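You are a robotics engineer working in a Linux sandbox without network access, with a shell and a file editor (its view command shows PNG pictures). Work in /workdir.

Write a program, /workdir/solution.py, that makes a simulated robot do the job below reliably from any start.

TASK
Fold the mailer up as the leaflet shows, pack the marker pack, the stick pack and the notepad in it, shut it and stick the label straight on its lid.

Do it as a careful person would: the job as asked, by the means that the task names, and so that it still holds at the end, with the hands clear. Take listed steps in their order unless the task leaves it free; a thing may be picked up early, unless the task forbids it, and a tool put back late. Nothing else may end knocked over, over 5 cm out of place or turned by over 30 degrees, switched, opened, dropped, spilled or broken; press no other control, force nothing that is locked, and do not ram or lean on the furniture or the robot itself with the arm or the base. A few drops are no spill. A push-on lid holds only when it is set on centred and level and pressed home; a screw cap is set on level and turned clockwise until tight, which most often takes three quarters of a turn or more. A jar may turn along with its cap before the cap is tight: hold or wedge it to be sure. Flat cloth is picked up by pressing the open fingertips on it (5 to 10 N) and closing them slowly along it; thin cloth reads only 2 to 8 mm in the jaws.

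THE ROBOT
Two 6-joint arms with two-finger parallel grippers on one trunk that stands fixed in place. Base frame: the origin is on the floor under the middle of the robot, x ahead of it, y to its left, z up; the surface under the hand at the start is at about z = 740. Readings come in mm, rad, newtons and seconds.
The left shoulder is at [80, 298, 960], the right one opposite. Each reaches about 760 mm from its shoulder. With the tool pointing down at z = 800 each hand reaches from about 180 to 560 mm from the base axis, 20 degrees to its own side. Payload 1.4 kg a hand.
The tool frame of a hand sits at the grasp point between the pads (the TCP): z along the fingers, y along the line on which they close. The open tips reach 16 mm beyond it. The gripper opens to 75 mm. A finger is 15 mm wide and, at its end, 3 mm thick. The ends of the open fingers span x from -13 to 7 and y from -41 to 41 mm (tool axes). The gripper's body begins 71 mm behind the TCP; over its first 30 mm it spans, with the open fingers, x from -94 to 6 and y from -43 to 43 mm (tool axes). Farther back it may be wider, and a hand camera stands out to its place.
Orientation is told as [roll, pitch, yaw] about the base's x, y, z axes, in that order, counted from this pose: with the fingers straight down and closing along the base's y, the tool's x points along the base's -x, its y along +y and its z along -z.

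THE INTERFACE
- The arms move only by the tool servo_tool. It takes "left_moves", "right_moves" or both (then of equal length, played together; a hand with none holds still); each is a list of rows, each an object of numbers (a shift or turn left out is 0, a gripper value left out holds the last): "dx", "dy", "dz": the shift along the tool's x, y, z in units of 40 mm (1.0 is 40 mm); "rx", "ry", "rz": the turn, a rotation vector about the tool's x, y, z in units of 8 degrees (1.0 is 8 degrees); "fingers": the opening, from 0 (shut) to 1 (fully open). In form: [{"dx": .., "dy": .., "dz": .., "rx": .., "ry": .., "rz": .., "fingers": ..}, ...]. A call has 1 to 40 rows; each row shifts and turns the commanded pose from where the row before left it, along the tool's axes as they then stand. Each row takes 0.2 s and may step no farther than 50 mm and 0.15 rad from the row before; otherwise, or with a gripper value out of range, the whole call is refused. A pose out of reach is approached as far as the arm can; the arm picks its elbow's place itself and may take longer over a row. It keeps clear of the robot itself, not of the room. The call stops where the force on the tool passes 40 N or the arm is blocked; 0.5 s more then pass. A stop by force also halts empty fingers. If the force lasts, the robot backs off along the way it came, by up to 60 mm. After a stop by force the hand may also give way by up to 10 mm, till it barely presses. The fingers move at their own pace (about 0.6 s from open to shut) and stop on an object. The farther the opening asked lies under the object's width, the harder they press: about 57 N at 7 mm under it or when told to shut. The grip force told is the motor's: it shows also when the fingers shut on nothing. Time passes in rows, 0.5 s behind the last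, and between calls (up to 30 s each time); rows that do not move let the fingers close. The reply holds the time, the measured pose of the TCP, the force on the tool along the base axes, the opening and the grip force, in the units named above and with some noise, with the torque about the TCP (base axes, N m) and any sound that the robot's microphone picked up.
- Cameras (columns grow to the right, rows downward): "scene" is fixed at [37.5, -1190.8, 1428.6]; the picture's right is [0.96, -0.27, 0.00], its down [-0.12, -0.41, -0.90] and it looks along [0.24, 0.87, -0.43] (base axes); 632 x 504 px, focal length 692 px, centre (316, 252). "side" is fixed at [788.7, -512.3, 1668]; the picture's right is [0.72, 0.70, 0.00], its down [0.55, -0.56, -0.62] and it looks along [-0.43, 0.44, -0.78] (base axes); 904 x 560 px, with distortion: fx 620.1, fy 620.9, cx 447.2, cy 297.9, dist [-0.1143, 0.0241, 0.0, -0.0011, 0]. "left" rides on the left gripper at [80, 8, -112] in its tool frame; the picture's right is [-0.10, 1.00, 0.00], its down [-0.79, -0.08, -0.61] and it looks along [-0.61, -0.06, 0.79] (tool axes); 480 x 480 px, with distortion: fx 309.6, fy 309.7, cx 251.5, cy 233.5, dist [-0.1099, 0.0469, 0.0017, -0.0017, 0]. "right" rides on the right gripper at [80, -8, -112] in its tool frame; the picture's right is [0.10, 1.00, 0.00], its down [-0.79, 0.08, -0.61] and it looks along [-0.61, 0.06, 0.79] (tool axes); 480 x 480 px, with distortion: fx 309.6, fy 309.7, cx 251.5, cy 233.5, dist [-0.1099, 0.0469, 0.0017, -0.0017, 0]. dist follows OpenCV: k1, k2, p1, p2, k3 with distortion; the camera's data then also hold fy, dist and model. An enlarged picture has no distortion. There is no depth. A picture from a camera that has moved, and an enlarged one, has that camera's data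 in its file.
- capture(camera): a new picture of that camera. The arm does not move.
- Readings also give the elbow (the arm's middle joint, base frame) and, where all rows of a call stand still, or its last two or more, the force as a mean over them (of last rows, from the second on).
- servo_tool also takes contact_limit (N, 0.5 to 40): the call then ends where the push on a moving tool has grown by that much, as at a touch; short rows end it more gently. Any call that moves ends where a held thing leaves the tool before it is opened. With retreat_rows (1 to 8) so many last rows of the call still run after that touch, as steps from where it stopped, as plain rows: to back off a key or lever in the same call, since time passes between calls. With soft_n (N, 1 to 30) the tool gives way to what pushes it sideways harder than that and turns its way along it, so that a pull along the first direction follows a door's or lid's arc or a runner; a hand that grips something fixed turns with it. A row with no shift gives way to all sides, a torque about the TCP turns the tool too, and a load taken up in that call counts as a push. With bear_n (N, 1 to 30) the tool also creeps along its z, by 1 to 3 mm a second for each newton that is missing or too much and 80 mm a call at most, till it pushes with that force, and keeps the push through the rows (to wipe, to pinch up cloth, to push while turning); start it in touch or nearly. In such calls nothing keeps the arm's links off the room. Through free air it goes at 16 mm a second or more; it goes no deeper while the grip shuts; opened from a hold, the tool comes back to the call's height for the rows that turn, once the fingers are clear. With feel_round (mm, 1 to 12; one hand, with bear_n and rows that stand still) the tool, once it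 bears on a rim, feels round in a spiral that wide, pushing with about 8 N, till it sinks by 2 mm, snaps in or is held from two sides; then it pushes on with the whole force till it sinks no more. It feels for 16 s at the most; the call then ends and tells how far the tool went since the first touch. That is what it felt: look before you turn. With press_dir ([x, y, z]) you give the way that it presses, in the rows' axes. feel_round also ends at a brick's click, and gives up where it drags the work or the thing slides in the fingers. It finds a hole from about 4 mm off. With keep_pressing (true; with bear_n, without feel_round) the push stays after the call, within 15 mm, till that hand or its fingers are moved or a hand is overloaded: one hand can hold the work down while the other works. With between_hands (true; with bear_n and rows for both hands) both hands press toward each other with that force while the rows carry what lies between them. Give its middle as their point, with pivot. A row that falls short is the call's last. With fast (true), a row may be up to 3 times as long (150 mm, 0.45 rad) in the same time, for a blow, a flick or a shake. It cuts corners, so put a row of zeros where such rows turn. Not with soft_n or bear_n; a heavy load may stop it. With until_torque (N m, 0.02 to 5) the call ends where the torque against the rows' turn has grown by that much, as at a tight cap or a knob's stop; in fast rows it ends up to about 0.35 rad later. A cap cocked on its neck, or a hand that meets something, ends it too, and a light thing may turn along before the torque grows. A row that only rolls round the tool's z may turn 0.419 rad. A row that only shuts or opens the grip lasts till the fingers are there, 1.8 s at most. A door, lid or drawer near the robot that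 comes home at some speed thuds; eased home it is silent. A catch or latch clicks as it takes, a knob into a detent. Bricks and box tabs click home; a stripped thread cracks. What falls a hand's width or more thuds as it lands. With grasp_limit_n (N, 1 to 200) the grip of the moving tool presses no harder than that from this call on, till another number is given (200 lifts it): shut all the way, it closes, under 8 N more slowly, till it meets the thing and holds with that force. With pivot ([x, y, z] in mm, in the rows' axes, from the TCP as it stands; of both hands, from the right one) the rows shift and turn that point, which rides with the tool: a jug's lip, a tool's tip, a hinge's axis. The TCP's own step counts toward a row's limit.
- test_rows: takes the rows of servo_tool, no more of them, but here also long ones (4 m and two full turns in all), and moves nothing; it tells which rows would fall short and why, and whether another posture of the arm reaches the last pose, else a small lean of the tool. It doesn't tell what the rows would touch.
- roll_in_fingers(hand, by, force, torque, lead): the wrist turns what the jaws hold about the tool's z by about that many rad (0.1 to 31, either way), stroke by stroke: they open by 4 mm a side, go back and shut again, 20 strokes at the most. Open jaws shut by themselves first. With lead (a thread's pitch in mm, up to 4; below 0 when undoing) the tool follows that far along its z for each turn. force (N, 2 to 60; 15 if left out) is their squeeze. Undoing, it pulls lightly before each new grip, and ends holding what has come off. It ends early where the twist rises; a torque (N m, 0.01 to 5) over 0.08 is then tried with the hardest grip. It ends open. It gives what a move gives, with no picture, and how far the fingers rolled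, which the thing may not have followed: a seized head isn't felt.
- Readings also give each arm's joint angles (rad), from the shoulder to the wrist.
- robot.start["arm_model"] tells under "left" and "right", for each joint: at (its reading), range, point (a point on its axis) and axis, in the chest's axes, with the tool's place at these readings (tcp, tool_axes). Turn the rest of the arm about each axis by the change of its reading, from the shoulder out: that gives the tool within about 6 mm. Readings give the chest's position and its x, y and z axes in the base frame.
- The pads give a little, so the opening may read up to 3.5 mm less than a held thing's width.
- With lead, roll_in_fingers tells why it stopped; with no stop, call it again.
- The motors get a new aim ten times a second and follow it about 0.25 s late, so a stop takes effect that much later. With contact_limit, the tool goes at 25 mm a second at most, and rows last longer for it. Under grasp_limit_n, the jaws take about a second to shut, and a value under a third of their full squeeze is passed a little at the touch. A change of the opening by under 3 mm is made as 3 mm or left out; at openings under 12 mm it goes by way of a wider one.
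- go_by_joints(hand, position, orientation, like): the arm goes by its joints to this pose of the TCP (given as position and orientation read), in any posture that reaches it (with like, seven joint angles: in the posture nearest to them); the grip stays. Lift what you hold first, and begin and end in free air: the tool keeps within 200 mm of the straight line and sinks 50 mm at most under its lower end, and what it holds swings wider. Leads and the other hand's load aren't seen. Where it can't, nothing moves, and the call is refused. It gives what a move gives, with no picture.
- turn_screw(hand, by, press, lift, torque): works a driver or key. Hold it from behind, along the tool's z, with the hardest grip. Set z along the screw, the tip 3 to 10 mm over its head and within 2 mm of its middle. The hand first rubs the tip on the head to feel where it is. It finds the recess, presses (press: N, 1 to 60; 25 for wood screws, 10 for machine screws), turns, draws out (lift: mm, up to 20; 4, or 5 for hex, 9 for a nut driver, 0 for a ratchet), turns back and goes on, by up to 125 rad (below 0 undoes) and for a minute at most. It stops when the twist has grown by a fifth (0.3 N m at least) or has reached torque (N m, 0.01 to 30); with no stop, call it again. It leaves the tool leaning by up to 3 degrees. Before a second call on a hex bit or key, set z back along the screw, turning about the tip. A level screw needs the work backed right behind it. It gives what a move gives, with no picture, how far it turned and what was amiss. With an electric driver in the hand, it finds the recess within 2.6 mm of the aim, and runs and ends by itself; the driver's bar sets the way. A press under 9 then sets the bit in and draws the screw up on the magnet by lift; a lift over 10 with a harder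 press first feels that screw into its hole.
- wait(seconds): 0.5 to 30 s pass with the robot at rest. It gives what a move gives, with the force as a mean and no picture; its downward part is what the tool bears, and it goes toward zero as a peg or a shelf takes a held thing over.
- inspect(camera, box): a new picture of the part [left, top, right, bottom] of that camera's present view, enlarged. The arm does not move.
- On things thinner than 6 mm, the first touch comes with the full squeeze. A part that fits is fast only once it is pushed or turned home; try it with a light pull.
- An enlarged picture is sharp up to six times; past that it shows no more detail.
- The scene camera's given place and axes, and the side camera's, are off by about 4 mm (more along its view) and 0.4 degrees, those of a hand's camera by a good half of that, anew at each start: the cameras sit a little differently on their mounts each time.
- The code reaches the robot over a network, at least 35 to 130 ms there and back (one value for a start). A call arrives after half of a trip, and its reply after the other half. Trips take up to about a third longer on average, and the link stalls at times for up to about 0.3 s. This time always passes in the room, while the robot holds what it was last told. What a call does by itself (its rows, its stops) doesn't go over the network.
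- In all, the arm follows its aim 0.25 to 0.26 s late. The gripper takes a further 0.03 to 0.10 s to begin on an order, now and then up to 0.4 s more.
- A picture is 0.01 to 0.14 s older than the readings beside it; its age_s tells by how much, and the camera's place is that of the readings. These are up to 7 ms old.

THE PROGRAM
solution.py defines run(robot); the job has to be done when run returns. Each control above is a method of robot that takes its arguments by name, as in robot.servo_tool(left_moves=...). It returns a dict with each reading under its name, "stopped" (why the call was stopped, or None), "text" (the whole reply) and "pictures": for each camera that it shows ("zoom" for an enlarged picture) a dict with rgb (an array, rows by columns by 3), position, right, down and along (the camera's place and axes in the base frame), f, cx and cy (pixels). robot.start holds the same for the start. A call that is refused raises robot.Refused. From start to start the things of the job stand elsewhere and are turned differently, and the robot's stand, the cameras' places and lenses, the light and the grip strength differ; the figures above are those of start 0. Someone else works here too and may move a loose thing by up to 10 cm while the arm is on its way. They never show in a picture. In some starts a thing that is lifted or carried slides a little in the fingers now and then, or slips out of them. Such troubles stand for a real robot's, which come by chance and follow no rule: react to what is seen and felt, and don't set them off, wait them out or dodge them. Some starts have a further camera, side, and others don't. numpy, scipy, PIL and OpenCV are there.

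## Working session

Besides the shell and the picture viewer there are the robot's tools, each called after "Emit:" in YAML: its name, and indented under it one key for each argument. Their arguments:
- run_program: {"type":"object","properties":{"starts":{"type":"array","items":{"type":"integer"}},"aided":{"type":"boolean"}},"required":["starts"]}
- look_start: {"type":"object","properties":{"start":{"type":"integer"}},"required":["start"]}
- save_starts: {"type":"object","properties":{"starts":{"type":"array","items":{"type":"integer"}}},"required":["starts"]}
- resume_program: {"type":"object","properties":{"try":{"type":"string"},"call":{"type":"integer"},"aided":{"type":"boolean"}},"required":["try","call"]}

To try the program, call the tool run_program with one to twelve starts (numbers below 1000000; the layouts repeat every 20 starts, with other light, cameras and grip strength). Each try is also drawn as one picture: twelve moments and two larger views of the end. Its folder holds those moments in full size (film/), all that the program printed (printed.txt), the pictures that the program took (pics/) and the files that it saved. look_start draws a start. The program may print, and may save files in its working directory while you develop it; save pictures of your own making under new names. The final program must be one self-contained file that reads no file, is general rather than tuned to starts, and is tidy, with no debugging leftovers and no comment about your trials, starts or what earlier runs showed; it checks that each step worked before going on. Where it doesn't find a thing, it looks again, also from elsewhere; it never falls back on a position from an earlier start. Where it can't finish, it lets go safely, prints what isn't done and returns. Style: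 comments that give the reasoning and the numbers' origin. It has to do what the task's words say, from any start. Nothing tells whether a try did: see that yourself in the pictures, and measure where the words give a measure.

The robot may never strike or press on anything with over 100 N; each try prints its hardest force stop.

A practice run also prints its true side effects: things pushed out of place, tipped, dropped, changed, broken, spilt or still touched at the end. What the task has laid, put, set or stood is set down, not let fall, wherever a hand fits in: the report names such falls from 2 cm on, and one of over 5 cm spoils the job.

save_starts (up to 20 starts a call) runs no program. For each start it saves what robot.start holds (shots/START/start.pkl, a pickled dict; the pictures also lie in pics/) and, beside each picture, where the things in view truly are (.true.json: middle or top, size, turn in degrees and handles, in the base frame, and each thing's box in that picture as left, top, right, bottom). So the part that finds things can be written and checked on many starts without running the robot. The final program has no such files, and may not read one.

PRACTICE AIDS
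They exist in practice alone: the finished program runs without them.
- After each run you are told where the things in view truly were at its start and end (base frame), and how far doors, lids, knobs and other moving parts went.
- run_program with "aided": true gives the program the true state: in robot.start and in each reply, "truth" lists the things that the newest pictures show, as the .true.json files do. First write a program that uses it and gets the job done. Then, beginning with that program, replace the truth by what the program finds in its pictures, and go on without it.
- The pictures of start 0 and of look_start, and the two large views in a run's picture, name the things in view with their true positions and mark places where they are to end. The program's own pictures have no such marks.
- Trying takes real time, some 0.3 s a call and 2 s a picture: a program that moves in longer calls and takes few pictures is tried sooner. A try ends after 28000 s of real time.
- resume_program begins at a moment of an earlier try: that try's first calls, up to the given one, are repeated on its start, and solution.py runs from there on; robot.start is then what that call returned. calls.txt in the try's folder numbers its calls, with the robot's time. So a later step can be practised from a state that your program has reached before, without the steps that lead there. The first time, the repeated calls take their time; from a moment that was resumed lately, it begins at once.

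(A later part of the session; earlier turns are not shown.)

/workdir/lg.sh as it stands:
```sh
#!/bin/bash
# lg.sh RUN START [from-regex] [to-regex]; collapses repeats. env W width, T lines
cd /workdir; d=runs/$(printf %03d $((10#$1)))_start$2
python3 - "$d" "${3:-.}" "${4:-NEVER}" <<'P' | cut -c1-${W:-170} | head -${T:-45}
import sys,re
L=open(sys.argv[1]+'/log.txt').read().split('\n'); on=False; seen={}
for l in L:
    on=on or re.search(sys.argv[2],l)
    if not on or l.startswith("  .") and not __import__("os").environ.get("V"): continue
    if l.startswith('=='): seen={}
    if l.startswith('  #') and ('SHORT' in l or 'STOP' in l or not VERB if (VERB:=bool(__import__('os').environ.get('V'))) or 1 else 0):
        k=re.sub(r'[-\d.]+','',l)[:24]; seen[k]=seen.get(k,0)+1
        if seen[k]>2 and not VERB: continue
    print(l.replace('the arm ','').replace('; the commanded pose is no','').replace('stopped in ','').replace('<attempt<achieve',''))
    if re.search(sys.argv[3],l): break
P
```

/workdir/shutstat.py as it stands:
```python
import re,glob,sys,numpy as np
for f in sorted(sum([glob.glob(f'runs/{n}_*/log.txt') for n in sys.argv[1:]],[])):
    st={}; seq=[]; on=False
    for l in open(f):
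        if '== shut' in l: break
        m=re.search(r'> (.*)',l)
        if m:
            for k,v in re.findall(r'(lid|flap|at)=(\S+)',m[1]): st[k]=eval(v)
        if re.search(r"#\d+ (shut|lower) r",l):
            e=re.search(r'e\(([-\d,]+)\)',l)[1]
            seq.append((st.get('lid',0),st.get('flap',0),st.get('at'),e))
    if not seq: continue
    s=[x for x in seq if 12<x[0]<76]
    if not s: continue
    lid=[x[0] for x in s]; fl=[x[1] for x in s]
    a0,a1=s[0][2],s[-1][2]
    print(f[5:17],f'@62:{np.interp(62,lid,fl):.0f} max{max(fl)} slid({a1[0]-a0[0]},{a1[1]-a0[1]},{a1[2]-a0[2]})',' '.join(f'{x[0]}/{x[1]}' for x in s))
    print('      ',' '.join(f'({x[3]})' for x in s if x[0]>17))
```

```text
truly, at the start (base frame, mm): mailer middle [293.0, 50.0, 741.0], turned -97.0 degrees; marker pack middle [367.0, 360.0, 750.0], turned -5.0 degrees; mailer inside top [297.0, 50.0, 743.0], turned -97.0 degrees; stick pack middle [522.0, 384.0, 750.0], turned 75.0 degrees; notepad middle [349.0, 489.0, 749.0], turned 118.0 degrees; label middle [268.0, -364.0, 815.0], turned -70.0 degrees; mailer right outer wall middle [275.0, -85.0, 741.0], turned to 0.0 degrees (shut 90.0, open 0.0); mailer right front ear middle [182.0, -65.0, 741.0], turned to -0.0 degrees (shut 90.0, open 0.0); mailer right wall top middle [271.0, -120.0, 741.0], turned to 0.0 degrees (shut 90.0, open 0.0); mailer front wall middle [197.0, 63.0, 741.0], turned to 0.0 degrees (shut 90.0, open 0.0); mailer right back ear middle [371.0, -89.0, 741.0], turned to 0.0 degrees (shut 90.0, open 0.0); mailer back wall middle [389.0, 38.0, 741.0], turned to -0.0 degrees (shut 90.0, open 0.0); mailer right inner wall middle [266.0, -155.0, 741.0], turned to 0.0 degrees (shut 90.0, open 0.0); mailer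 left inner wall middle [319.0, 256.0, 741.0], turned to 0.0 degrees (shut 90.0, open 0.0); mailer left outer wall middle [310.0, 185.0, 741.0], turned to 0.0 degrees (shut 90.0, open 0.0); mailer right lid wing middle [469.0, -90.0, 741.0], turned to 0.0 degrees (shut 90.0, open 0.0)
truly, at the end (base frame, mm): mailer middle [440.0, 2.0, 741.0], turned -73.0 degrees; marker pack middle [472.0, 9.0, 753.0], turned -74.0 degrees; mailer inside top [443.0, 3.0, 743.0], turned -73.0 degrees; stick pack middle [419.0, 3.0, 753.0], turned 107.0 degrees; notepad middle [436.0, 5.0, 773.0], turned -75.0 degrees; label middle [444.0, -17.0, 806.0], turned -72.0 degrees; label feeder middle [306.0, -350.0, 777.0], turned -70.0 degrees; mailer left wall top middle [411.0, 98.0, 807.0], turned to 87.6 degrees (shut 90.0, open 0.0); mailer left front ear middle [377.0, 87.0, 773.0], turned to 89.6 degrees (shut 90.0, open 0.0); mailer left outer wall middle [410.0, 101.0, 774.0], turned to 89.6 degrees (shut 90.0, open 0.0); mailer right front ear middle [434.0, -104.0, 773.0], turned to 89.6 degrees (shut 90.0, open 0.0); mailer left inner wall middle [412.0, 94.0, 775.0], turned to 91.8 degrees (shut 90.0, open 0.0); mailer left lid wing middle [414.0, 89.0, 780.0], turned to 93.5 degrees (shut 90.0, open 0.0); mailer left back ear middle [444.0, 108.0, 772.0], turned to 89.6 degrees (shut 90.0, open 0.0); mailer right wall top middle [468.0, -94.0, 807.0], turned to 87.4 degrees (shut 90.0, open 0.0); mailer right outer wall middle [469.0, -97.0, 774.0], turned to 89.6 degrees (shut 90.0, open 0.0)
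truly, parts that move: mailer right outer wall turns from 90 (shut) to 0 (open) degrees: 0 at the start, 0 to 90.5 on the way, 89.6 at the end; mailer right front ear turns from 90 (shut) to 0 (open) degrees: -0 at the start, -37.4 to 157.4 on the way, 89.6 at the end; mailer right wall top turns from 90 (shut) to 0 (open) degrees: 0 at the start, -0.1 to 88.8 on the way, 87.4 at the end; mailer front wall turns from 90 (shut) to 0 (open) degrees: 0 at the start, 0 to 149.2 on the way, 89.4 at the end; mailer right back ear turns from 90 (shut) to 0 (open) degrees: 0 at the start, 0 to 158.7 on the way, 89.6 at the end; mailer back wall turns from 90 (shut) to 0 (open) degrees: -0 at the start, -0 to 90.9 on the way, 90.9 at the end; mailer right inner wall turns from 90 (shut) to 0 (open) degrees: 0 at the start, 0 to 127.4 on the way, 91.9 at the end; mailer left inner wall turns from 90 (shut) to 0 (open) degrees: 0 at the start, 0 to 128.7 on the way, 91.8 at the end

start 167: the program ran to its end; ended at 1965 s after 1055 calls; force stops 0; side effects: none; picture: runs/122_start167/film.png
truly, at the start (base frame, mm): mailer middle [353.0, 88.0, 741.0], turned -124.0 degrees; marker pack middle [428.0, 473.0, 750.0], turned 82.0 degrees; mailer inside top [356.0, 85.0, 743.0], turned -124.0 degrees; stick pack middle [569.0, 283.0, 750.0], turned -34.0 degrees; notepad middle [240.0, 435.0, 749.0], turned 2.0 degrees; label middle [395.0, -347.0, 815.0], turned -77.0 degrees; mailer right outer wall middle [276.0, -25.0, 741.0], turned to 0.0 degrees (shut 90.0, open 0.0); mailer right wall top middle [256.0, -54.0, 741.0], turned to 0.0 degrees (shut 90.0, open 0.0); mailer right inner wall middle [236.0, -84.0, 741.0], turned to 0.0 degrees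 (shut 90.0, open 0.0); mailer right front ear middle [202.0, 35.0, 741.0], turned to -0.0 degrees (shut 90.0, open 0.0); mailer right back ear middle [359.0, -72.0, 741.0], turned to 0.0 degrees (shut 90.0, open 0.0); mailer left front ear middle [347.0, 248.0, 741.0], turned to -0.0 degrees (shut 90.0, open 0.0); mailer front wall middle [273.0, 142.0, 741.0], turned to 0.0 degrees (shut 90.0, open 0.0); mailer back wall middle [433.0, 33.0, 741.0], turned to -0.0 degrees (shut 90.0, open 0.0); mailer right lid wing middle [447.0, -117.0, 741.0], turned to 0.0 degrees (shut 90.0, open 0.0); mailer left wall top middle [450.0, 230.0, 741.0], turned to 0.0 degrees (shut 90.0, open 0.0)
truly, at the end (base frame, mm): mailer middle [416.0, -7.0, 741.0], turned -78.0 degrees; marker pack middle [453.0, -2.0, 753.0], turned 103.0 degrees; mailer inside top [420.0, -6.0, 743.0], turned -78.0 degrees; stick pack middle [400.0, -8.0, 753.0], turned 103.0 degrees; notepad middle [421.0, -7.0, 773.0], turned -77.0 degrees; label middle [425.0, -29.0, 806.0], turned -78.0 degrees; label feeder middle [434.0, -338.0, 777.0], turned -77.0 degrees; mailer right front ear middle [402.0, -112.0, 773.0], turned to 89.6 degrees (shut 90.0, open 0.0); mailer left wall top middle [394.0, 91.0, 807.0], turned to 87.6 degrees (shut 90.0, open 0.0); mailer right wall top middle [437.0, -105.0, 807.0], turned to 87.8 degrees (shut 90.0, open 0.0); mailer left front ear middle [360.0, 83.0, 773.0], turned to 89.6 degrees (shut 90.0, open 0.0); mailer left outer wall middle [394.0, 94.0, 774.0], turned to 89.6 degrees (shut 90.0, open 0.0); mailer right outer wall middle [438.0, -108.0, 774.0], turned to 89.6 degrees (shut 90.0, open 0.0); mailer left inner wall middle [395.0, 87.0, 775.0],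 turned to 91.8 degrees (shut 90.0, open 0.0); mailer right inner wall middle [436.0, -101.0, 775.0], turned to 91.6 degrees (shut 90.0, open 0.0); mailer left lid wing middle [397.0, 81.0, 780.0], turned to 95.4 degrees (shut 90.0, open 0.0)
truly, parts that move: mailer right outer wall turns from 90 (shut) to 0 (open) degrees: 0 at the start, 0 to 90.5 on the way, 89.6 at the end; mailer right wall top turns from 90 (shut) to 0 (open) degrees: 0 at the start, -0.1 to 89.2 on the way, 87.8 at the end; mailer right inner wall turns from 90 (shut) to 0 (open) degrees: 0 at the start, 0 to 129.3 on the way, 91.6 at the end; mailer right front ear turns from 90 (shut) to 0 (open) degrees: -0 at the start, -27.9 to 157.3 on the way, 89.6 at the end; mailer right back ear turns from 90 (shut) to 0 (open) degrees: 0 at the start, 0 to 156.8 on the way, 89.6 at the end; mailer left front ear turns from 90 (shut) to 0 (open) degrees: -0 at the start, -27.9 to 158 on the way, 89.6 at the end; mailer front wall turns from 90 (shut) to 0 (open) degrees: 0 at the start, 0 to 147 on the way, 89.4 at the end; mailer back wall turns from 90 (shut) to 0 (open) degrees: -0 at the start, -0.1 to 91.1 on the way, 90.9 at the end

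start 168: the program ran to its end; ended at 1932 s after 1019 calls; force stops 0; side effects: none; picture: runs/122_start168/film.png
truly, at the start (base frame, mm): mailer middle [386.0, -13.0, 741.0], turned -112.0 degrees; marker pack middle [471.0, 487.0, 750.0], turned 167.0 degrees; mailer inside top [390.0, -14.0, 743.0], turned -112.0 degrees; stick pack middle [312.0, 372.0, 750.0], turned -93.0 degrees; notepad middle [303.0, 237.0, 749.0], turned -21.0 degrees; label middle [398.0, -379.0, 815.0], turned -84.0 degrees; label feeder middle [438.0, -375.0, 777.0], turned -84.0 degrees; mailer left front ear middle [347.0, 142.0, 741.0], turned to -0.0 degrees (shut 90.0, open 0.0); mailer left inner wall middle [465.0, 179.0, 741.0], turned to 0.0 degrees (shut 90.0, open 0.0); mailer left wall top middle [452.0, 146.0, 741.0], turned to 0.0 degrees (shut 90.0, open 0.0); mailer right inner wall middle [308.0, -205.0, 741.0], turned to 0.0 degrees (shut 90.0, open 0.0); mailer left outer wall middle [438.0, 113.0, 741.0], turned to 0.0 degrees (shut 90.0, open 0.0); mailer right wall top middle [321.0, -172.0, 741.0], turned to 0.0 degrees (shut 90.0, open 0.0); mailer front wall middle [297.0, 24.0, 741.0], turned to 0.0 degrees (shut 90.0, open 0.0); mailer right outer wall middle [335.0, -139.0, 741.0], turned to 0.0 degrees (shut 90.0, open 0.0); mailer right back ear middle [426.0, -168.0, 741.0], turned to 0.0 degrees (shut 90.0, open 0.0)
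truly, at the end (base frame, mm): mailer middle [440.0, 8.0, 741.0], turned -73.0 degrees; marker pack middle [474.0, 8.0, 753.0], turned 105.0 degrees; mailer inside top [444.0, 9.0, 743.0], turned -73.0 degrees; stick pack middle [418.0, 5.0, 753.0], turned -72.0 degrees; notepad middle [439.0, 2.0, 773.0], turned -74.0 degrees; label middle [444.0, -9.0, 806.0], turned -73.0 degrees; label feeder middle [438.0, -375.0, 777.0], turned -84.0 degrees; mailer left wall top middle [410.0, 104.0, 807.0], turned to 86.7 degrees (shut 90.0, open 0.0); mailer left front ear middle [376.0, 93.0, 773.0], turned to 89.7 degrees (shut 90.0, open 0.0); mailer left outer wall middle [410.0, 107.0, 774.0], turned to 89.6 degrees (shut 90.0, open 0.0); mailer left inner wall middle [412.0, 100.0, 775.0], turned to 92.7 degrees (shut 90.0, open 0.0); mailer left lid wing middle [414.0, 94.0, 780.0], turned to 94.4 degrees (shut 90.0, open 0.0); mailer left back ear middle [444.0, 114.0, 772.0], turned to 89.6 degrees (shut 90.0, open 0.0); mailer right front ear middle [435.0, -98.0, 773.0], turned to 89.6 degrees (shut 90.0, open 0.0); mailer right wall top middle [469.0, -88.0, 806.0], turned to 91.0 degrees (shut 90.0, open 0.0); mailer right outer wall middle [470.0, -91.0, 774.0], turned to 89.6 degrees (shut 90.0, open 0.0)
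truly, parts that move: mailer left front ear turns from 90 (shut) to 0 (open) degrees: -0 at the start, -34 to 157.6 on the way, 89.7 at the end; mailer left inner wall turns from 90 (shut) to 0 (open) degrees: 0 at the start, 0 to 126.9 on the way, 92.7 at the end; mailer left wall top turns from 90 (shut) to 0 (open) degrees: 0 at the start, 0 to 88.2 on the way, 86.7 at the end; mailer right inner wall turns from 90 (shut) to 0 (open) degrees: 0 at the start, 0 to 132.2 on the way, 88.4 at the end; mailer left outer wall turns from 90 (shut) to 0 (open) degrees: 0 at the start, 0 to 90.5 on the way, 89.6 at the end; mailer right wall top turns from 90 (shut) to 0 (open) degrees: 0 at the start, -0.3 to 91.8 on the way, 91 at the end; mailer front wall turns from 90 (shut) to 0 (open) degrees: 0 at the start, 0 to 148.4 on the way, 89.4 at the end; mailer right outer wall turns from 90 (shut) to 0 (open) degrees: 0 at the start, 0 to 90.5 on the way, 89.6 at the end
```

```bash
cd /workdir; python3 shutstat.py 122 | grep start | cut -c1-150 ; grep -E "STOP|!!|NOT FOUND|UNFIN|CRASH|LABEL" runs/122_*/log.txt | cut -c15-150 | sed 's/log.txt://'
```

```text
122_start122 @62:107 max120 slid(0,0,0) 17/118 24/119 30/120 38/117 49/113 62/107 75/102
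122_start142 @62:106 max114 slid(0,0,0) 15/112 20/114 27/114 35/114 46/111 56/108 68/103 75/101
122_start158 @62:110 max122 slid(0,0,0) 14/120 18/122 25/121 34/120 44/116 55/113 68/108
122_start160 @62:108 max118 slid(0,0,0) 14/115 19/117 25/118 34/117 43/115 56/110 67/106
122_start161 @62:109 max116 slid(0,0,0) 14/113 18/113 25/115 32/116 40/116 50/114 63/109
122_start163 @62:107 max119 slid(0,0,0) 13/116 17/118 24/119 31/118 41/116 51/112 64/106
122_start164 @62:112 max121 slid(0,0,0) 15/118 19/119 26/120 32/121 41/119 53/114 64/111 75/107
122_start165 @62:109 max119 slid(0,0,0) 14/115 19/117 26/119 33/118 42/117 51/114 63/109 75/104
122_start166 @62:110 max117 slid(0,0,0) 13/116 18/116 25/117 33/117 43/116 54/113 65/109
122_start167 @62:108 max116 slid(0,0,0) 14/116 18/116 26/116 34/116 44/114 56/110 66/106
122_start168 @62:108 max115 slid(0,0,0) 15/115 19/115 27/114 35/115 44/114 56/110 67/106 75/104
122_start174 @62:64 max84 slid(-3,-30,13) 17/77 35/83 40/83 51/84 59/84 66/84 72/82 17/65 38/64 44/64 52/64 58/64 65/64 73/64 17/65 38/64 44/64 51/64 
122/  #920 STOP: stopped in row 2 (right hand): the force on the tool passed its limit at 62 N (the readings are from
122/!! The label is 4 mm from its place and 0 degrees askew.
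122/LABEL (22,-3,66) turn 1.0 tilt 2 [804.0, 808.0] [454,-26,-80] lid=92 flap=88 wing+=94 wing-=95
142/!! The label is 4 mm from its place and 1 degrees askew.
142/LABEL (22,0,66) turn 1.0 tilt 2 [804.0, 808.0] [457,-29,-80] lid=92 flap=88 wing+=97 wing-=94
158/  #488 STOP: stopped in row 3 (left hand): the held thing left the tool; the commanded pose is now the measured o
158/!! The label is 4 mm from its place and 2 degrees askew.
158/LABEL (21,-3,66) turn 2.0 tilt 2 [804.0, 808.0] [441,21,-74] lid=91 flap=89 wing+=95 wing-=96
160/!! The label is 2 mm from its place and 1 degrees askew.
160/LABEL (20,1,66) turn 0.0 tilt 2 [804.0, 808.0] [436,6,-74] lid=91 flap=88 wing+=93 wing-=94
161/ #716 stick pack NOT FOUND
161/!! The label is 3 mm from its place and 0 degrees askew.
161/LABEL (22,1,66) turn 1.0 tilt 2 [804.0, 808.0] [449,5,-74] lid=91 flap=88 wing+=94 wing-=96
163/  #248 STOP: stopped in row 1 (right hand): the force on the tool passed its limit at 40 N (the readings are from
163/!! The label is 8 mm from its place and 1 degrees askew.
163/LABEL (27,2,66) turn 2.0 tilt 2 [804.0, 808.0] [444,22,-74] lid=91 flap=88 wing+=95 wing-=95
164/  #640 STOP: stopped in row 3 (left hand): the force on the tool passed its limit at 48 N (the readings are from 
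164/  #659 STOP: stopped in row 5 (left hand): the force on the tool passed its limit at 40 N (the readings are from 
164/!! The label is 5 mm from its place and 1 degrees askew.
164/LABEL (17,4,66) turn 0.0 tilt 2 [804.0, 808.0] [442,13,-80] lid=92 flap=88 wing+=95 wing-=95
165/!! The label is 2 mm from its place and 2 degrees askew.
165/LABEL (19,-2,66) turn 2.0 tilt 2 [804.0, 808.0] [441,26,-73] lid=91 flap=89 wing+=95 wing-=94
166/  #520 STOP: stopped in row 3 (right hand): the held thing left the tool; the commanded pose is now the measured 
166/!! The label is 1 mm from its place and 1 degrees askew.
166/LABEL (19,-2,66) turn 1.0 tilt 2 [804.0, 808.0] [440,2,-73] lid=91 flap=88 wing+=90 wing-=94
167/!! The label is 5 mm from its place and 1 degrees askew.
167/LABEL (23,4,66) turn 0.0 tilt 2 [804.0, 808.0] [416,-7,-78] lid=91 flap=88 wing+=96 wing-=95
168/  #534 STOP: stopped in row 3 (left hand): the held thing left the tool; the commanded pose is now the measured o
168/  #588 STOP: stopped in row 3 (right hand): the held thing left the tool; the commanded pose is now the measured 
168/!! The label is 2 mm from its place and 0 degrees askew.
168/LABEL (17,-1,66) turn 0.0 tilt 2 [804.0, 808.0] [440,8,-73] lid=91 flap=88 wing+=94 wing-=94
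174/!! Broke off: could not shut the lid
174/!! Broke off: could not shut the lid
174/!! Broke off: could not shut the lid
174/UNFINISHED shut
```

```bash
cd /workdir && grep -E "in tray|== (marker|stick|notepad|w.|shut)" runs/122_start174/log.txt | cut -c1-110; V=1 T=900 W=140 ./lg.sh 122 174 "== w\+" "NEVER" | grep -E " (shut|lower|look|press|bear|reopen|STOP|SHORT)|!!" | sed -n '5,42p'
```

```text
== walls done, call 487, 1248s real, cpu 114, clock 942
 #592 marker pack in tray true (-3,30,13) turn -2 tilt 0 seen (-3,28) 0
== marker done, call 592, 1388s real, cpu 129, clock 1104
 #633 stick pack in tray true (2,-17,13) turn 0 tilt 0 seen (3,-20) 0
== stick done, call 633, 1442s real, cpu 134, clock 1165
 #671 notepad in tray true (4,4,33) turn 0 tilt 0 seen (5,3) 0
== notepad done, call 671, 1495s real, cpu 140, clock 1224
== w- done, call 717, 1720s real, cpu 150, clock 1322
== w+ done, call 764, 1939s real, cpu 161, clock 1420
 #798 look4 [434,36,-88] e(-2,1)+0.3 sh0.85 flap=64-1 lid=1+1 inner+=86+4
  .#800 press l(-95,-32,70) e(3,-2,5) F(-2,-1,4) o0    > at=(434,35,-88,0)
  .#801 press l(-99,-31,68) e(-1,-1,0) F(1,1,5) o0    > at=(435,35,-88,0)
  .#802 press l(-98,-31,67) e(1,-1,2) F(-1,0,15) o0    > 
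 #807 look3 [435,35,-88] e(-2,0)+0.3 sh0.90 lid=1+1 inner+=86+4
  .#809 shut r(18,69,207) e(-2,4,1) F(0,0,3) o46    > lid=10 flap=70
  .#810 shut r(16,63,194) e(-4,-2,5) F(3,-6,6) o46    > lid=17 flap=77
  .#811 shut r(11,28,167) e(-9,-9,4) F(-2,2,7) o46    > lid=35 flap=83
  .#812 lower r(12,18,159) e(-8,-9,4) F(-3,2,5) o46    > lid=40
  .#813 lower r(13,5,142) e(-7,-16,0) F(-2,-2,2) o43    > at=(437,35,-87,0) lid=51 flap=84
  .#814 lower r(13,-4,130) e(-7,-18,-3) F(-2,-1,2) o43    > lid=59
  .#815 lower r(16,-6,119) e(-4,-15,-6) F(-2,1,2) o43    > at=(441,35,-85,0) front=90 lid=66
  .#816 lower r(18,-10,108) e(-2,-13,-9) F(-3,0,1) o43    > at=(443,35,-84,0) lid=72 flap=82
  .#817 lower r(20,-14,101) e(0,-12,-7) F(-2,1,0) o43    > lid=77
  .#818 lower r(21,-19,89) e(1,-13,-11) F(1,-4,5) o43    > front=91 lid=82 flap=76
  .#820 press_home r(26,-22,80) e(6,-12,-14) F(2,-1,2) o57    > at=(456,37,-82,0) lid=84 flap=64
  .#821 press_home r(26,-16,76) e(6,-7,-9) F(1,-3,4) o75    > at=(456,38,-82,0) lid=86 flap=58
  .#822 press_home r(17,-12,71) e(-3,-2,3) F(7,-6,20) o75    > at=(461,47,-82,0) lid=87 flap=44
  .#823 bear r(17,-12,71) e(-3,-2,1) F(4,-4,16) o75    > flap=42
  .#824 bear r(19,-13,70) e(-1,-3,-1) F(0,0,12) o75    > flap=41
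  .#825 bear r(19,-13,70) e(-1,-3,-1) F(2,-3,17) o75    > 
  .#826 bear r(19,-13,70) e(-1,-3,-1) F(2,-1,15) o75    > flap=40
  .#828 press_home r(17,-12,157) e(-3,-2,-1) F(-1,0,-3) o75    > at=(461,46,-82,0) lid=71 flap=51
 #836 look4 [461,46,-82] e(-3,1)+0.2 sh0.84 lid=55+1 flap=51+39 inner+=86+4
 #844 look4 [461,46,-82] e(-2,1)+0.2 sh0.94 lid=55+1 flap=51-1
  .#846 press l(-96,-31,70) e(2,-1,5) F(-1,0,4) o0    > at=(462,45,-82,0) wing-=91
  .#847 press l(-99,-30,68) e(-1,0,0) F(2,0,5) o0    > inner-=87 wing-=90
  .#848 press l(-99,-31,67) e(0,-1,1) F(-1,0,15) o0    > 
  .#850 reopen r(4,124,218) e(-2,3,2) F(3,-9,-2) o75    > back=88 lid=-30 flap=40
  .#852 reopen r(50,-37,241) e(-3,2,-1) F(-2,3,0) o75    > back=89 lid=-5 flap=51
 #861 look4 [462,45,-82] e(-1,1)+0.2 sh0.91 lid=-5-1 flap=51-0
 #877 look4 [426,2,-76] e(-1,1)+0.5 sh0.92 
  .#880 press l(-99,-31,68) e(-1,-1,3) F(-1,-2,5) o0    > at=(427,0,-76,0)
  .#881 press l(-103,-32,64) e(-4,-2,-4) F(0,1,9) o0    > 
  .#882 press l(-103,-33,63) e(-4,-3,-4) F(-3,-1,17) o0    > 
 #887 look3 [427,0,-76] e(-2,2)+0.4 sh0.81 lid=-4-1
  .#890 shut r(16,83,204) e(-4,2,-2) F(0,4,0) o44    > lid=12 flap=65
  .#891 shut r(17,73,193) e(-3,-6,6) F(4,-6,9) o44    > lid=17
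```

```bash
cd /workdir && python3 shutstat.py 122 | grep -v start | cut -c1-110 | head -11; for d in runs/122_*; do echo -n "${d:14} "; grep -E "#[0-9]+ shut r" $d/log.txt | head -2 | sed -E 's/.*shut r\(([-0-9,]+)\) e(\S+).*> (.*)/\1 \2 \3 |/' | tr '\n' ' '; awk '/== w\+/{on=1} on && / press l/{n++; if(n==3){print $3,$4,$5; exit}}' $d/log.txt; done; grep -B7 -A2 "#920 STOP" runs/122_start122/log.txt | cut -c1-150
```

```text
       (-4,5,5) (-4,6,5) (-4,4,5) (-3,-1,2) (-2,-7,-4) (-2,-12,-10)
       (-5,2,5) (-5,2,5) (-4,0,5) (-4,-4,1) (-3,-9,-2) (-3,-13,-6) (-2,-13,-7)
       (-5,4,1) (-4,4,2) (-4,3,1) (-3,-2,-1) (-2,-7,-4) (-1,-12,-9)
       (-1,2,5) (-1,3,6) (0,1,5) (0,-2,3) (1,-8,-3) (2,-13,-5)
       (-4,3,8) (-3,3,7) (-3,3,7) (-2,2,6) (-1,-3,3) (-1,-8,-3)
       (-3,7,6) (-3,6,5) (-3,3,4) (-2,-2,1) (-1,-7,-4)
       (-3,2,2) (-3,3,1) (-3,4,2) (-2,1,1) (-1,-4,-3) (0,-8,-6) (1,-12,-10)
       (-4,3,4) (-3,4,3) (-3,3,3) (-2,1,2) (-2,-2,0) (-1,-8,-4) (-1,-12,-10)
       (-3,3,5) (-3,3,5) (-2,2,3) (-2,-2,1) (-1,-6,-2) (0,-11,-6)
       (-4,4,5) (-3,4,4) (-3,3,3) (-2,-1,1) (-2,-5,-3) (0,-10,-6)
       (-4,3,6) (-4,1,5) (-3,0,3) (-3,-3,2) (-2,-9,-3) (-1,-13,-6) (-1,-13,-8)
122 18,63,205 (-2,0,-1) lid=9 flap=80 | 18,62,190 (-2,-2,2) lid=10 flap=104 | l(-93,-32,69) e(5,-2,2) F(0,1,13)
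142 19,60,206 (-1,-2,0) lid=9 flap=79 | 19,59,190 (-1,-4,1) lid=11 flap=102 | l(-97,-31,67) e(2,-1,1) F(-1,-1,15)
158 19,57,203 (-1,-5,-3) lid=10 flap=79 | 19,55,184 (-1,-8,-4) lid=4 flap=109 | l(-95,-34,69) e(4,-4,3) F(-2,0,16)
160 23,57,205 (3,-5,-2) lid=9 flap=81 | 22,57,188 (2,-5,0) lid=8 flap=107 | l(-98,-31,67) e(0,-1,1) F(-1,0,14)
161 19,64,209 (-1,2,3) lid=8 flap=74 | 19,59,192 (-1,-4,3) lid=11 flap=100 | l(-96,-31,68) e(2,-1,2) F(-1,0,15)
163 20,64,207 (0,2,1) lid=9 flap=77 | 19,63,191 (-1,0,3) lid=11 flap=104 | l(-97,-32,67) e(1,-2,1) F(-1,-2,15)
164 19,63,201 (-1,0,-5) lid=10 flap=84 | 19,57,184 (-1,-6,-5) lid=8 flap=108 | l(-100,-35,64) e(-1,-5,-3) F(-2,-2,13)
165 20,60,205 (0,-2,-1) lid=10 flap=78 | 20,60,190 (0,-3,2) lid=11 flap=101 | l(-99,-31,67) e(0,-1,1) F(-3,-1,15)
166 21,61,204 (1,-1,-3) lid=8 flap=81 | 21,61,189 (1,-2,1) lid=9 flap=103 | l(-102,-36,63) e(-3,-6,-3) F(-4,-1,17)
167 20,61,205 (0,-1,-2) lid=9 flap=79 | 20,59,188 (0,-4,0) lid=11 flap=103 | l(-106,-32,61) e(-7,-2,-4) F(-3,1,14)
168 19,60,205 (-1,-2,-1) lid=8 flap=80 | 19,60,189 (-1,-4,0) lid=10 flap=104 | l(-104,-34,62) e(-6,-4,-5) F(-2,0,15)
174 18,69,207 (-2,4,1) lid=10 flap=70 | 16,63,194 (-4,-2,5) lid=17 flap=77 | l(-98,-31,67) e(1,-1,2) F(-1,0,15)
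  .#910 travel r(-9,-57,200) e(1,-1,1) F(1,-2,-1) o14    > 
  .#913 travel r(26,19,81) e(3,-10,-5) F(-2,3,-2) o37    > 
  .#914 press r(19,34,72) e(-4,5,9) F(0,0,1) o37    > 
  .#915 press r(20,34,67) e(-3,5,1) F(-3,4,14) o37    > at=(453,-27,-80,0)
  .#916 press r(19,37,70) e(-4,8,3) F(-2,4,16) o37    > 
  #918 let_go r(24,23,97) e(1,-6,-1) F(-1,1,-2) o37  IK4  > 
  .#919 travel r(15,17,105) e(-8,20,19) F(4,1,21) o37    > 
  #920 STOP: stopped in row 2 (right hand): the force on the tool passed its limit at 62 N (the readings are from
  #920 press r(13,22,119) e(-10,25,56) F(3,-5,-1) o37    > 
  .#921 press r(26,-12,71) e(3,-9,5) F(2,-2,30) o37    > 
```

```bash
cd /workdir && ls && wc -l src/*.py && cat mk.sh mkx.sh ed.py lg.sh
```

```text
__pycache__
bound.pkl
bump.py
c1.py
c2.py
cal.pkl
calib0.py
dump.py
e1.py
ed.py
exp.py
good_116.py
k1.py
k10.py
k11.py
k12.py
k13.py
k14.py
k2.py
k24.txt
k3.py
k32.txt
k4.py
k5.py
k6.py
k7.py
k8.py
k9.py
last.sh
lay.py
lays.py
lg.sh
log.txt
mk.sh
mkx.sh
mock.py
mon.log
mon.sh
off.py
old
pics
q1.py
q2.py
q3.py
q4.py
rect.py
runs
sheet.py
shots
shutstat.py
solution.py
src
src_105
src_116
src_119
start0
t1.py
t2.py
t3.py
v
vis.py
   336 src/a_geo.py
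   239 src/b_motion.py
   146 src/c_room.py
   254 src/d_eye.py
   398 src/d_find.py
   135 src/dev.py
   208 src/e_paths.py
   271 src/f_work.py
   196 src/g_pack.py
   239 src/h_tray.py
   175 src/i_lid.py
   224 src/j_label.py
    47 src/k_main.py
  2868 total
#!/bin/bash
cat "$@" > /workdir/solution.py && python3 -m py_compile /workdir/solution.py && echo built
#!/bin/bash
cd /workdir; ./mk.sh src/[a-c]_*.py src/d_eye.py src/d_find.py $(ls src/[e-k]_*.py) src/dev.py ${1:-exp.py}
def edit(p, *pairs):
    p='/workdir/src/'+p; s=open(p).read()
    for a,b in zip(pairs[::2],pairs[1::2]):
        assert s.count(a)==1,(p,s.count(a),a)
        s=s.replace(a,b)
    open(p,'w').write(s)
def between(p,a,b,new):
    p='/workdir/src/'+p; s=open(p).read(); i=s.index(a); k=s.index(b,i) if b else len(s); open(p,'w').write(s[:i]+new+s[k:])
#!/bin/bash
# lg.sh RUN START [from-regex] [to-regex]; collapses repeats. env W width, T lines
cd /workdir; d=runs/$(printf %03d $((10#$1)))_start$2
python3 - "$d" "${3:-.}" "${4:-NEVER}" <<'P' | cut -c1-${W:-170} | head -${T:-45}
import sys,re
L=open(sys.argv[1]+'/log.txt').read().split('\n'); on=False; seen={}
for l in L:
    on=on or re.search(sys.argv[2],l)
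    if not on or l.startswith("  .") and not __import__("os").environ.get("V"): continue
    if l.startswith('=='): seen={}
    if l.startswith('  #') and ('SHORT' in l or 'STOP' in l or not VERB if (VERB:=bool(__import__('os').environ.get('V'))) or 1 else 0):
        k=re.sub(r'[-\d.]+','',l)[:24]; seen[k]=seen.get(k,0)+1
        if seen[k]>2 and not VERB: continue
    print(l.replace('the arm ','').replace('; the commanded pose is no','').replace('stopped in ','').replace('<attempt<achieve',''))
    if re.search(sys.argv[3],l): break
P
```

```bash
cd /workdir && cat src/i_lid.py
```

```text
# ------------------------------------------------------------ shutting the lid

class Closer(Mover):
    best_place = vec(410, 15, -90)

    def clamp(self, worker, plans, box):
        """The idle hand presses the tray on the table by its front wall, where that leaves the most room
        for one of the worker's plans. Tells whether it holds."""
        side, found = OTHER[worker], []
        for plan in plans:
            own = self.room.clearance(worker, plan, [box])
            (hold,), room = self.room.best(side, [[grip] for grip in wall_grips(self.box, side)], other=self.rig.arms[worker].sweep(plan), enough=7)
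            found.append((min(own, room, 7), hold.but(gap=-10)))
        aim = max(found, key=lambda pair: pair[0])[1]
        if self.pinch(side, aim, 26, 40):
            self.holding[side] = self.bear(side, aim, 12, 3)
        else:
            self.withdraw(side, 26)
        self.look({'lid': self.box.folds['lid']})
        return side in self.holding

    def beside_holder(self, side, plans, box, count=None):
        """The plan whose first aims have the most room."""
        other = self.rig.arms[OTHER[side]].sweep([self.holding[OTHER[side]]])
        return max(plans, key=lambda plan: (self.rig.arms[side].reaches(plan), min(self.room.clearance(side, plan[:count], [box], other), 15)))

    def wing(self, sign):
        rig, side, name = self.rig, HAND[sign], named('wing', sign)
        paths = lambda box: wing_twist(box, sign) + wing_squeeze(box, sign)[:-1]

        def attempt(failed):
            self.make_room(lambda box: {side: paths(box)})
            if not self.clamp(side, [paths(self.box)], self.box.without(name)):
                return
            if self.box.folds[name] < 40:
                path = wing_twist(self.box, sign)
                if self.pinch(side, path[0], 36, 30):
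                    rig.go(side, *path[1:], step=20)
                    rig.wait(4)
                    rig.go(side, *path[-2:-5:-1], step=20)
                self.withdraw(side)
                self.look({name: 58, 'lid': self.box.folds['lid']})
            if self.box.folds[name] >= 40:
                path = wing_squeeze(self.box, sign, max(15 - 3 * failed, 10))
                self.reach(side, path[0])
                for aim in path[1:]:
                    rig.go(side, aim, step=12)
                rig.wait(SETTING)
                rig.go(side, *[aim.but(push=0 * Z) for aim in path[-2:-5:-1] + [path[-4].but(-70 * path[0].rot[:, 2])]], step=20)
                self.room.box = self.box.but({name: 92})
            self.withdraw(OTHER[side], 26)
            self.look({own: self.box.folds[own] for own in (name, 'lid')})

        self.achieve('fold a wing of the lid in', lambda: self.box.folds[name] > 81, attempt)


class Shutter(Closer):
    """Works farther out and turned toward the right shoulder, as that hand has to lie nearly level
    between the mailer and the chest."""

    best_place = vec(435, 20, -76)
    side = 'right'

    def fold_flap(self):
        rig, side = self.rig, self.side
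        path = self.beside_holder(side, flap_paths(self.box), self.box)
        if self.pinch(side, path[1], 46, 40):
            rig.go(side, *path[2:7], step=12, degrees=5)
            rig.wait(2)
            rig.go(side, *path[7:10], step=12)
            rig.wait(4)
            rig.go(side, path[10], step=12)
        self.withdraw(side, 46, 45)
        self.withdraw(OTHER[side], 26)
        self.look({'flap': 65, 'lid': 2})

    def steady(self, work):
        """The flap's spring would squeeze the tray out of the right jaws, so the left fingertips press on top
        of their side wall, clear of the lid's whole way. Where they slip off it, the work goes on without them."""
        side, spots = OTHER[self.side], [[self.box.at(-98.5, y, 68)] for y in (-30, -45, -10)]
        (aim,), room = self.fingertip(side, spots, work, later=[self.box.but({'lid': lid}) for lid in (0, 35, 70)])
        if room > -8:
            self.reach(side, aim.but(25 * Z))
            self.press({side: aim}, 12)
            if self.rig.arms[side].here().at[2] < aim.at[2] - 14:
                self.holding[side] = self.rig.arms[side].here().but(30 * Z)
                self.let_go(side)

    def lower(self, aims):
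        """The soft wrist tells how far the flap is turned in. At 116 degrees the two fingers' pushes balance;
        for each degree less, the hand is drawn about 1 mm toward the robot, and so is sent toward the hinge."""
        arm, hinge, deeper = self.rig.arms[self.side], Crease(self.box, 'lid', 20).origin, 0
        for aim in aims:
            self.rig.go(self.side, aim.but(deeper * unit(hinge - aim.at)), step=12)
            drawn = (arm.aim.at - arm.here(-1).at) @ self.box.axes[:, 1]
            deeper = np.clip(0.6 * deeper + 0.5 * (drawn + 2), -6, 8)

    def shut(self):
        """A flap that lands on the front wall keeps the hand 18 mm too high. The lid is then let up
        again, and brought down with the flap turned in further."""
        rig, side, arm = self.rig, self.side, self.rig.arms[self.side]
        paths = [self.beside_holder(side, shut_paths(self.box, more), self.box.without('flap', 'lid'), 4) for more in (0, 5, 10)]
        too_high = lambda aim, by: arm.here(-1).at[2] > aim.at[2] + by
        self.reach(side, paths[0][0])
        for aim in paths[0][1:4]:
            rig.go(side, aim, step=12)
        if too_high(paths[0][3], 18):
            self.withdraw(side, 46, 70)
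            return self.look({'lid': 10, 'flap': 65})
        for path, first in zip(paths, (4, 7, 7)):
            self.lower(path[first:-3])
            if not too_high(path[-4], 10):
                break
            rig.go(side, *path[-5:6:-1], step=12)
        else:
            self.withdraw(side, 70, 70)
            return self.look({'lid': 25, 'flap': 65})
        self.let_go(*self.holding)
        self.press_home(path[-3:])

    def press_home(self, path):
        rig, side = self.rig, self.side
        for aim in path:
            rig.go(side, aim, step=8)
        self.bear(side, path[-1], 15, 4)
        rig.wait(SETTING)
        rig.go(side, path[-1].but(10 * Z, push=0 * Z), path[-1].but(90 * Z, push=0 * Z), step=15)
        self.room.box = self.box.but({'flap': 90})
        self.look({'lid': 90})

    def reopen(self):
        rig, side = self.rig, self.side
        path, _ = self.room.best(side, reopen_paths(self.box), enough=0)
        self.steady(path)
        self.reach(side, path[0])
        rig.go(side, *path[1:], step=12)
        rig.wait(SETTING)
        back = path[-4].but(push=0 * Z)
        rig.go(side, path[-2], path[-3], back, back.but(-70 * back.rot[:, 2]), step=15)
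        self.room.box = self.box.but({'lid': 0})
        self.let_go(*self.holding)
        self.look({'lid': 0, 'flap': self.box.folds['flap']})

    def tuck_in(self, later):
        """later(box) gives aims that must have room at the shut mailer."""
        def paths(box):
            if box.folds['flap'] < 45:
                upright = box.but({'lid': 0, 'flap': 0})
                return {self.side: flap_paths(upright)[0] + shut_paths(upright)[0] + later(box)}
            return {self.side: shut_paths(box.but({'lid': box.folds['lid'] - 5}))[0] + later(box)}

        def attempt(failed):
            if self.box.folds['lid'] > 9:
                self.look({'lid': self.box.folds['lid'], 'flap': min(self.box.folds['flap'], 60)})
                if self.box.folds['lid'] > 62 and self.box.local(flap_edge(self.box))[1] > -70:      # the flap is inside
                    path = shut_paths(self.box)[0][-2:]
                    self.reach(self.side, path[0].but(40 * Z, push=0 * Z))
                    return self.press_home(path)
                self.reopen()
                if self.box.folds['lid'] > 9:
                    return
            self.make_room(paths)
            if self.box.folds['flap'] < 45 and self.clamp(self.side, flap_paths(self.box), self.box.without('flap', 'lid')):
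                self.fold_flap()
            if self.box.folds['flap'] >= 45:
                self.steady(shut_paths(self.box)[0])
                self.look({'lid': self.box.folds['lid']})
                self.shut()
            for side in list(self.holding):
                self.withdraw(side, 26)

        self.achieve('shut the lid', lambda: self.box.folds['lid'] > 85, attempt, 5)
        self.room.box = self.box.but(dict.fromkeys(list(PANELS)[1:], 90))
```

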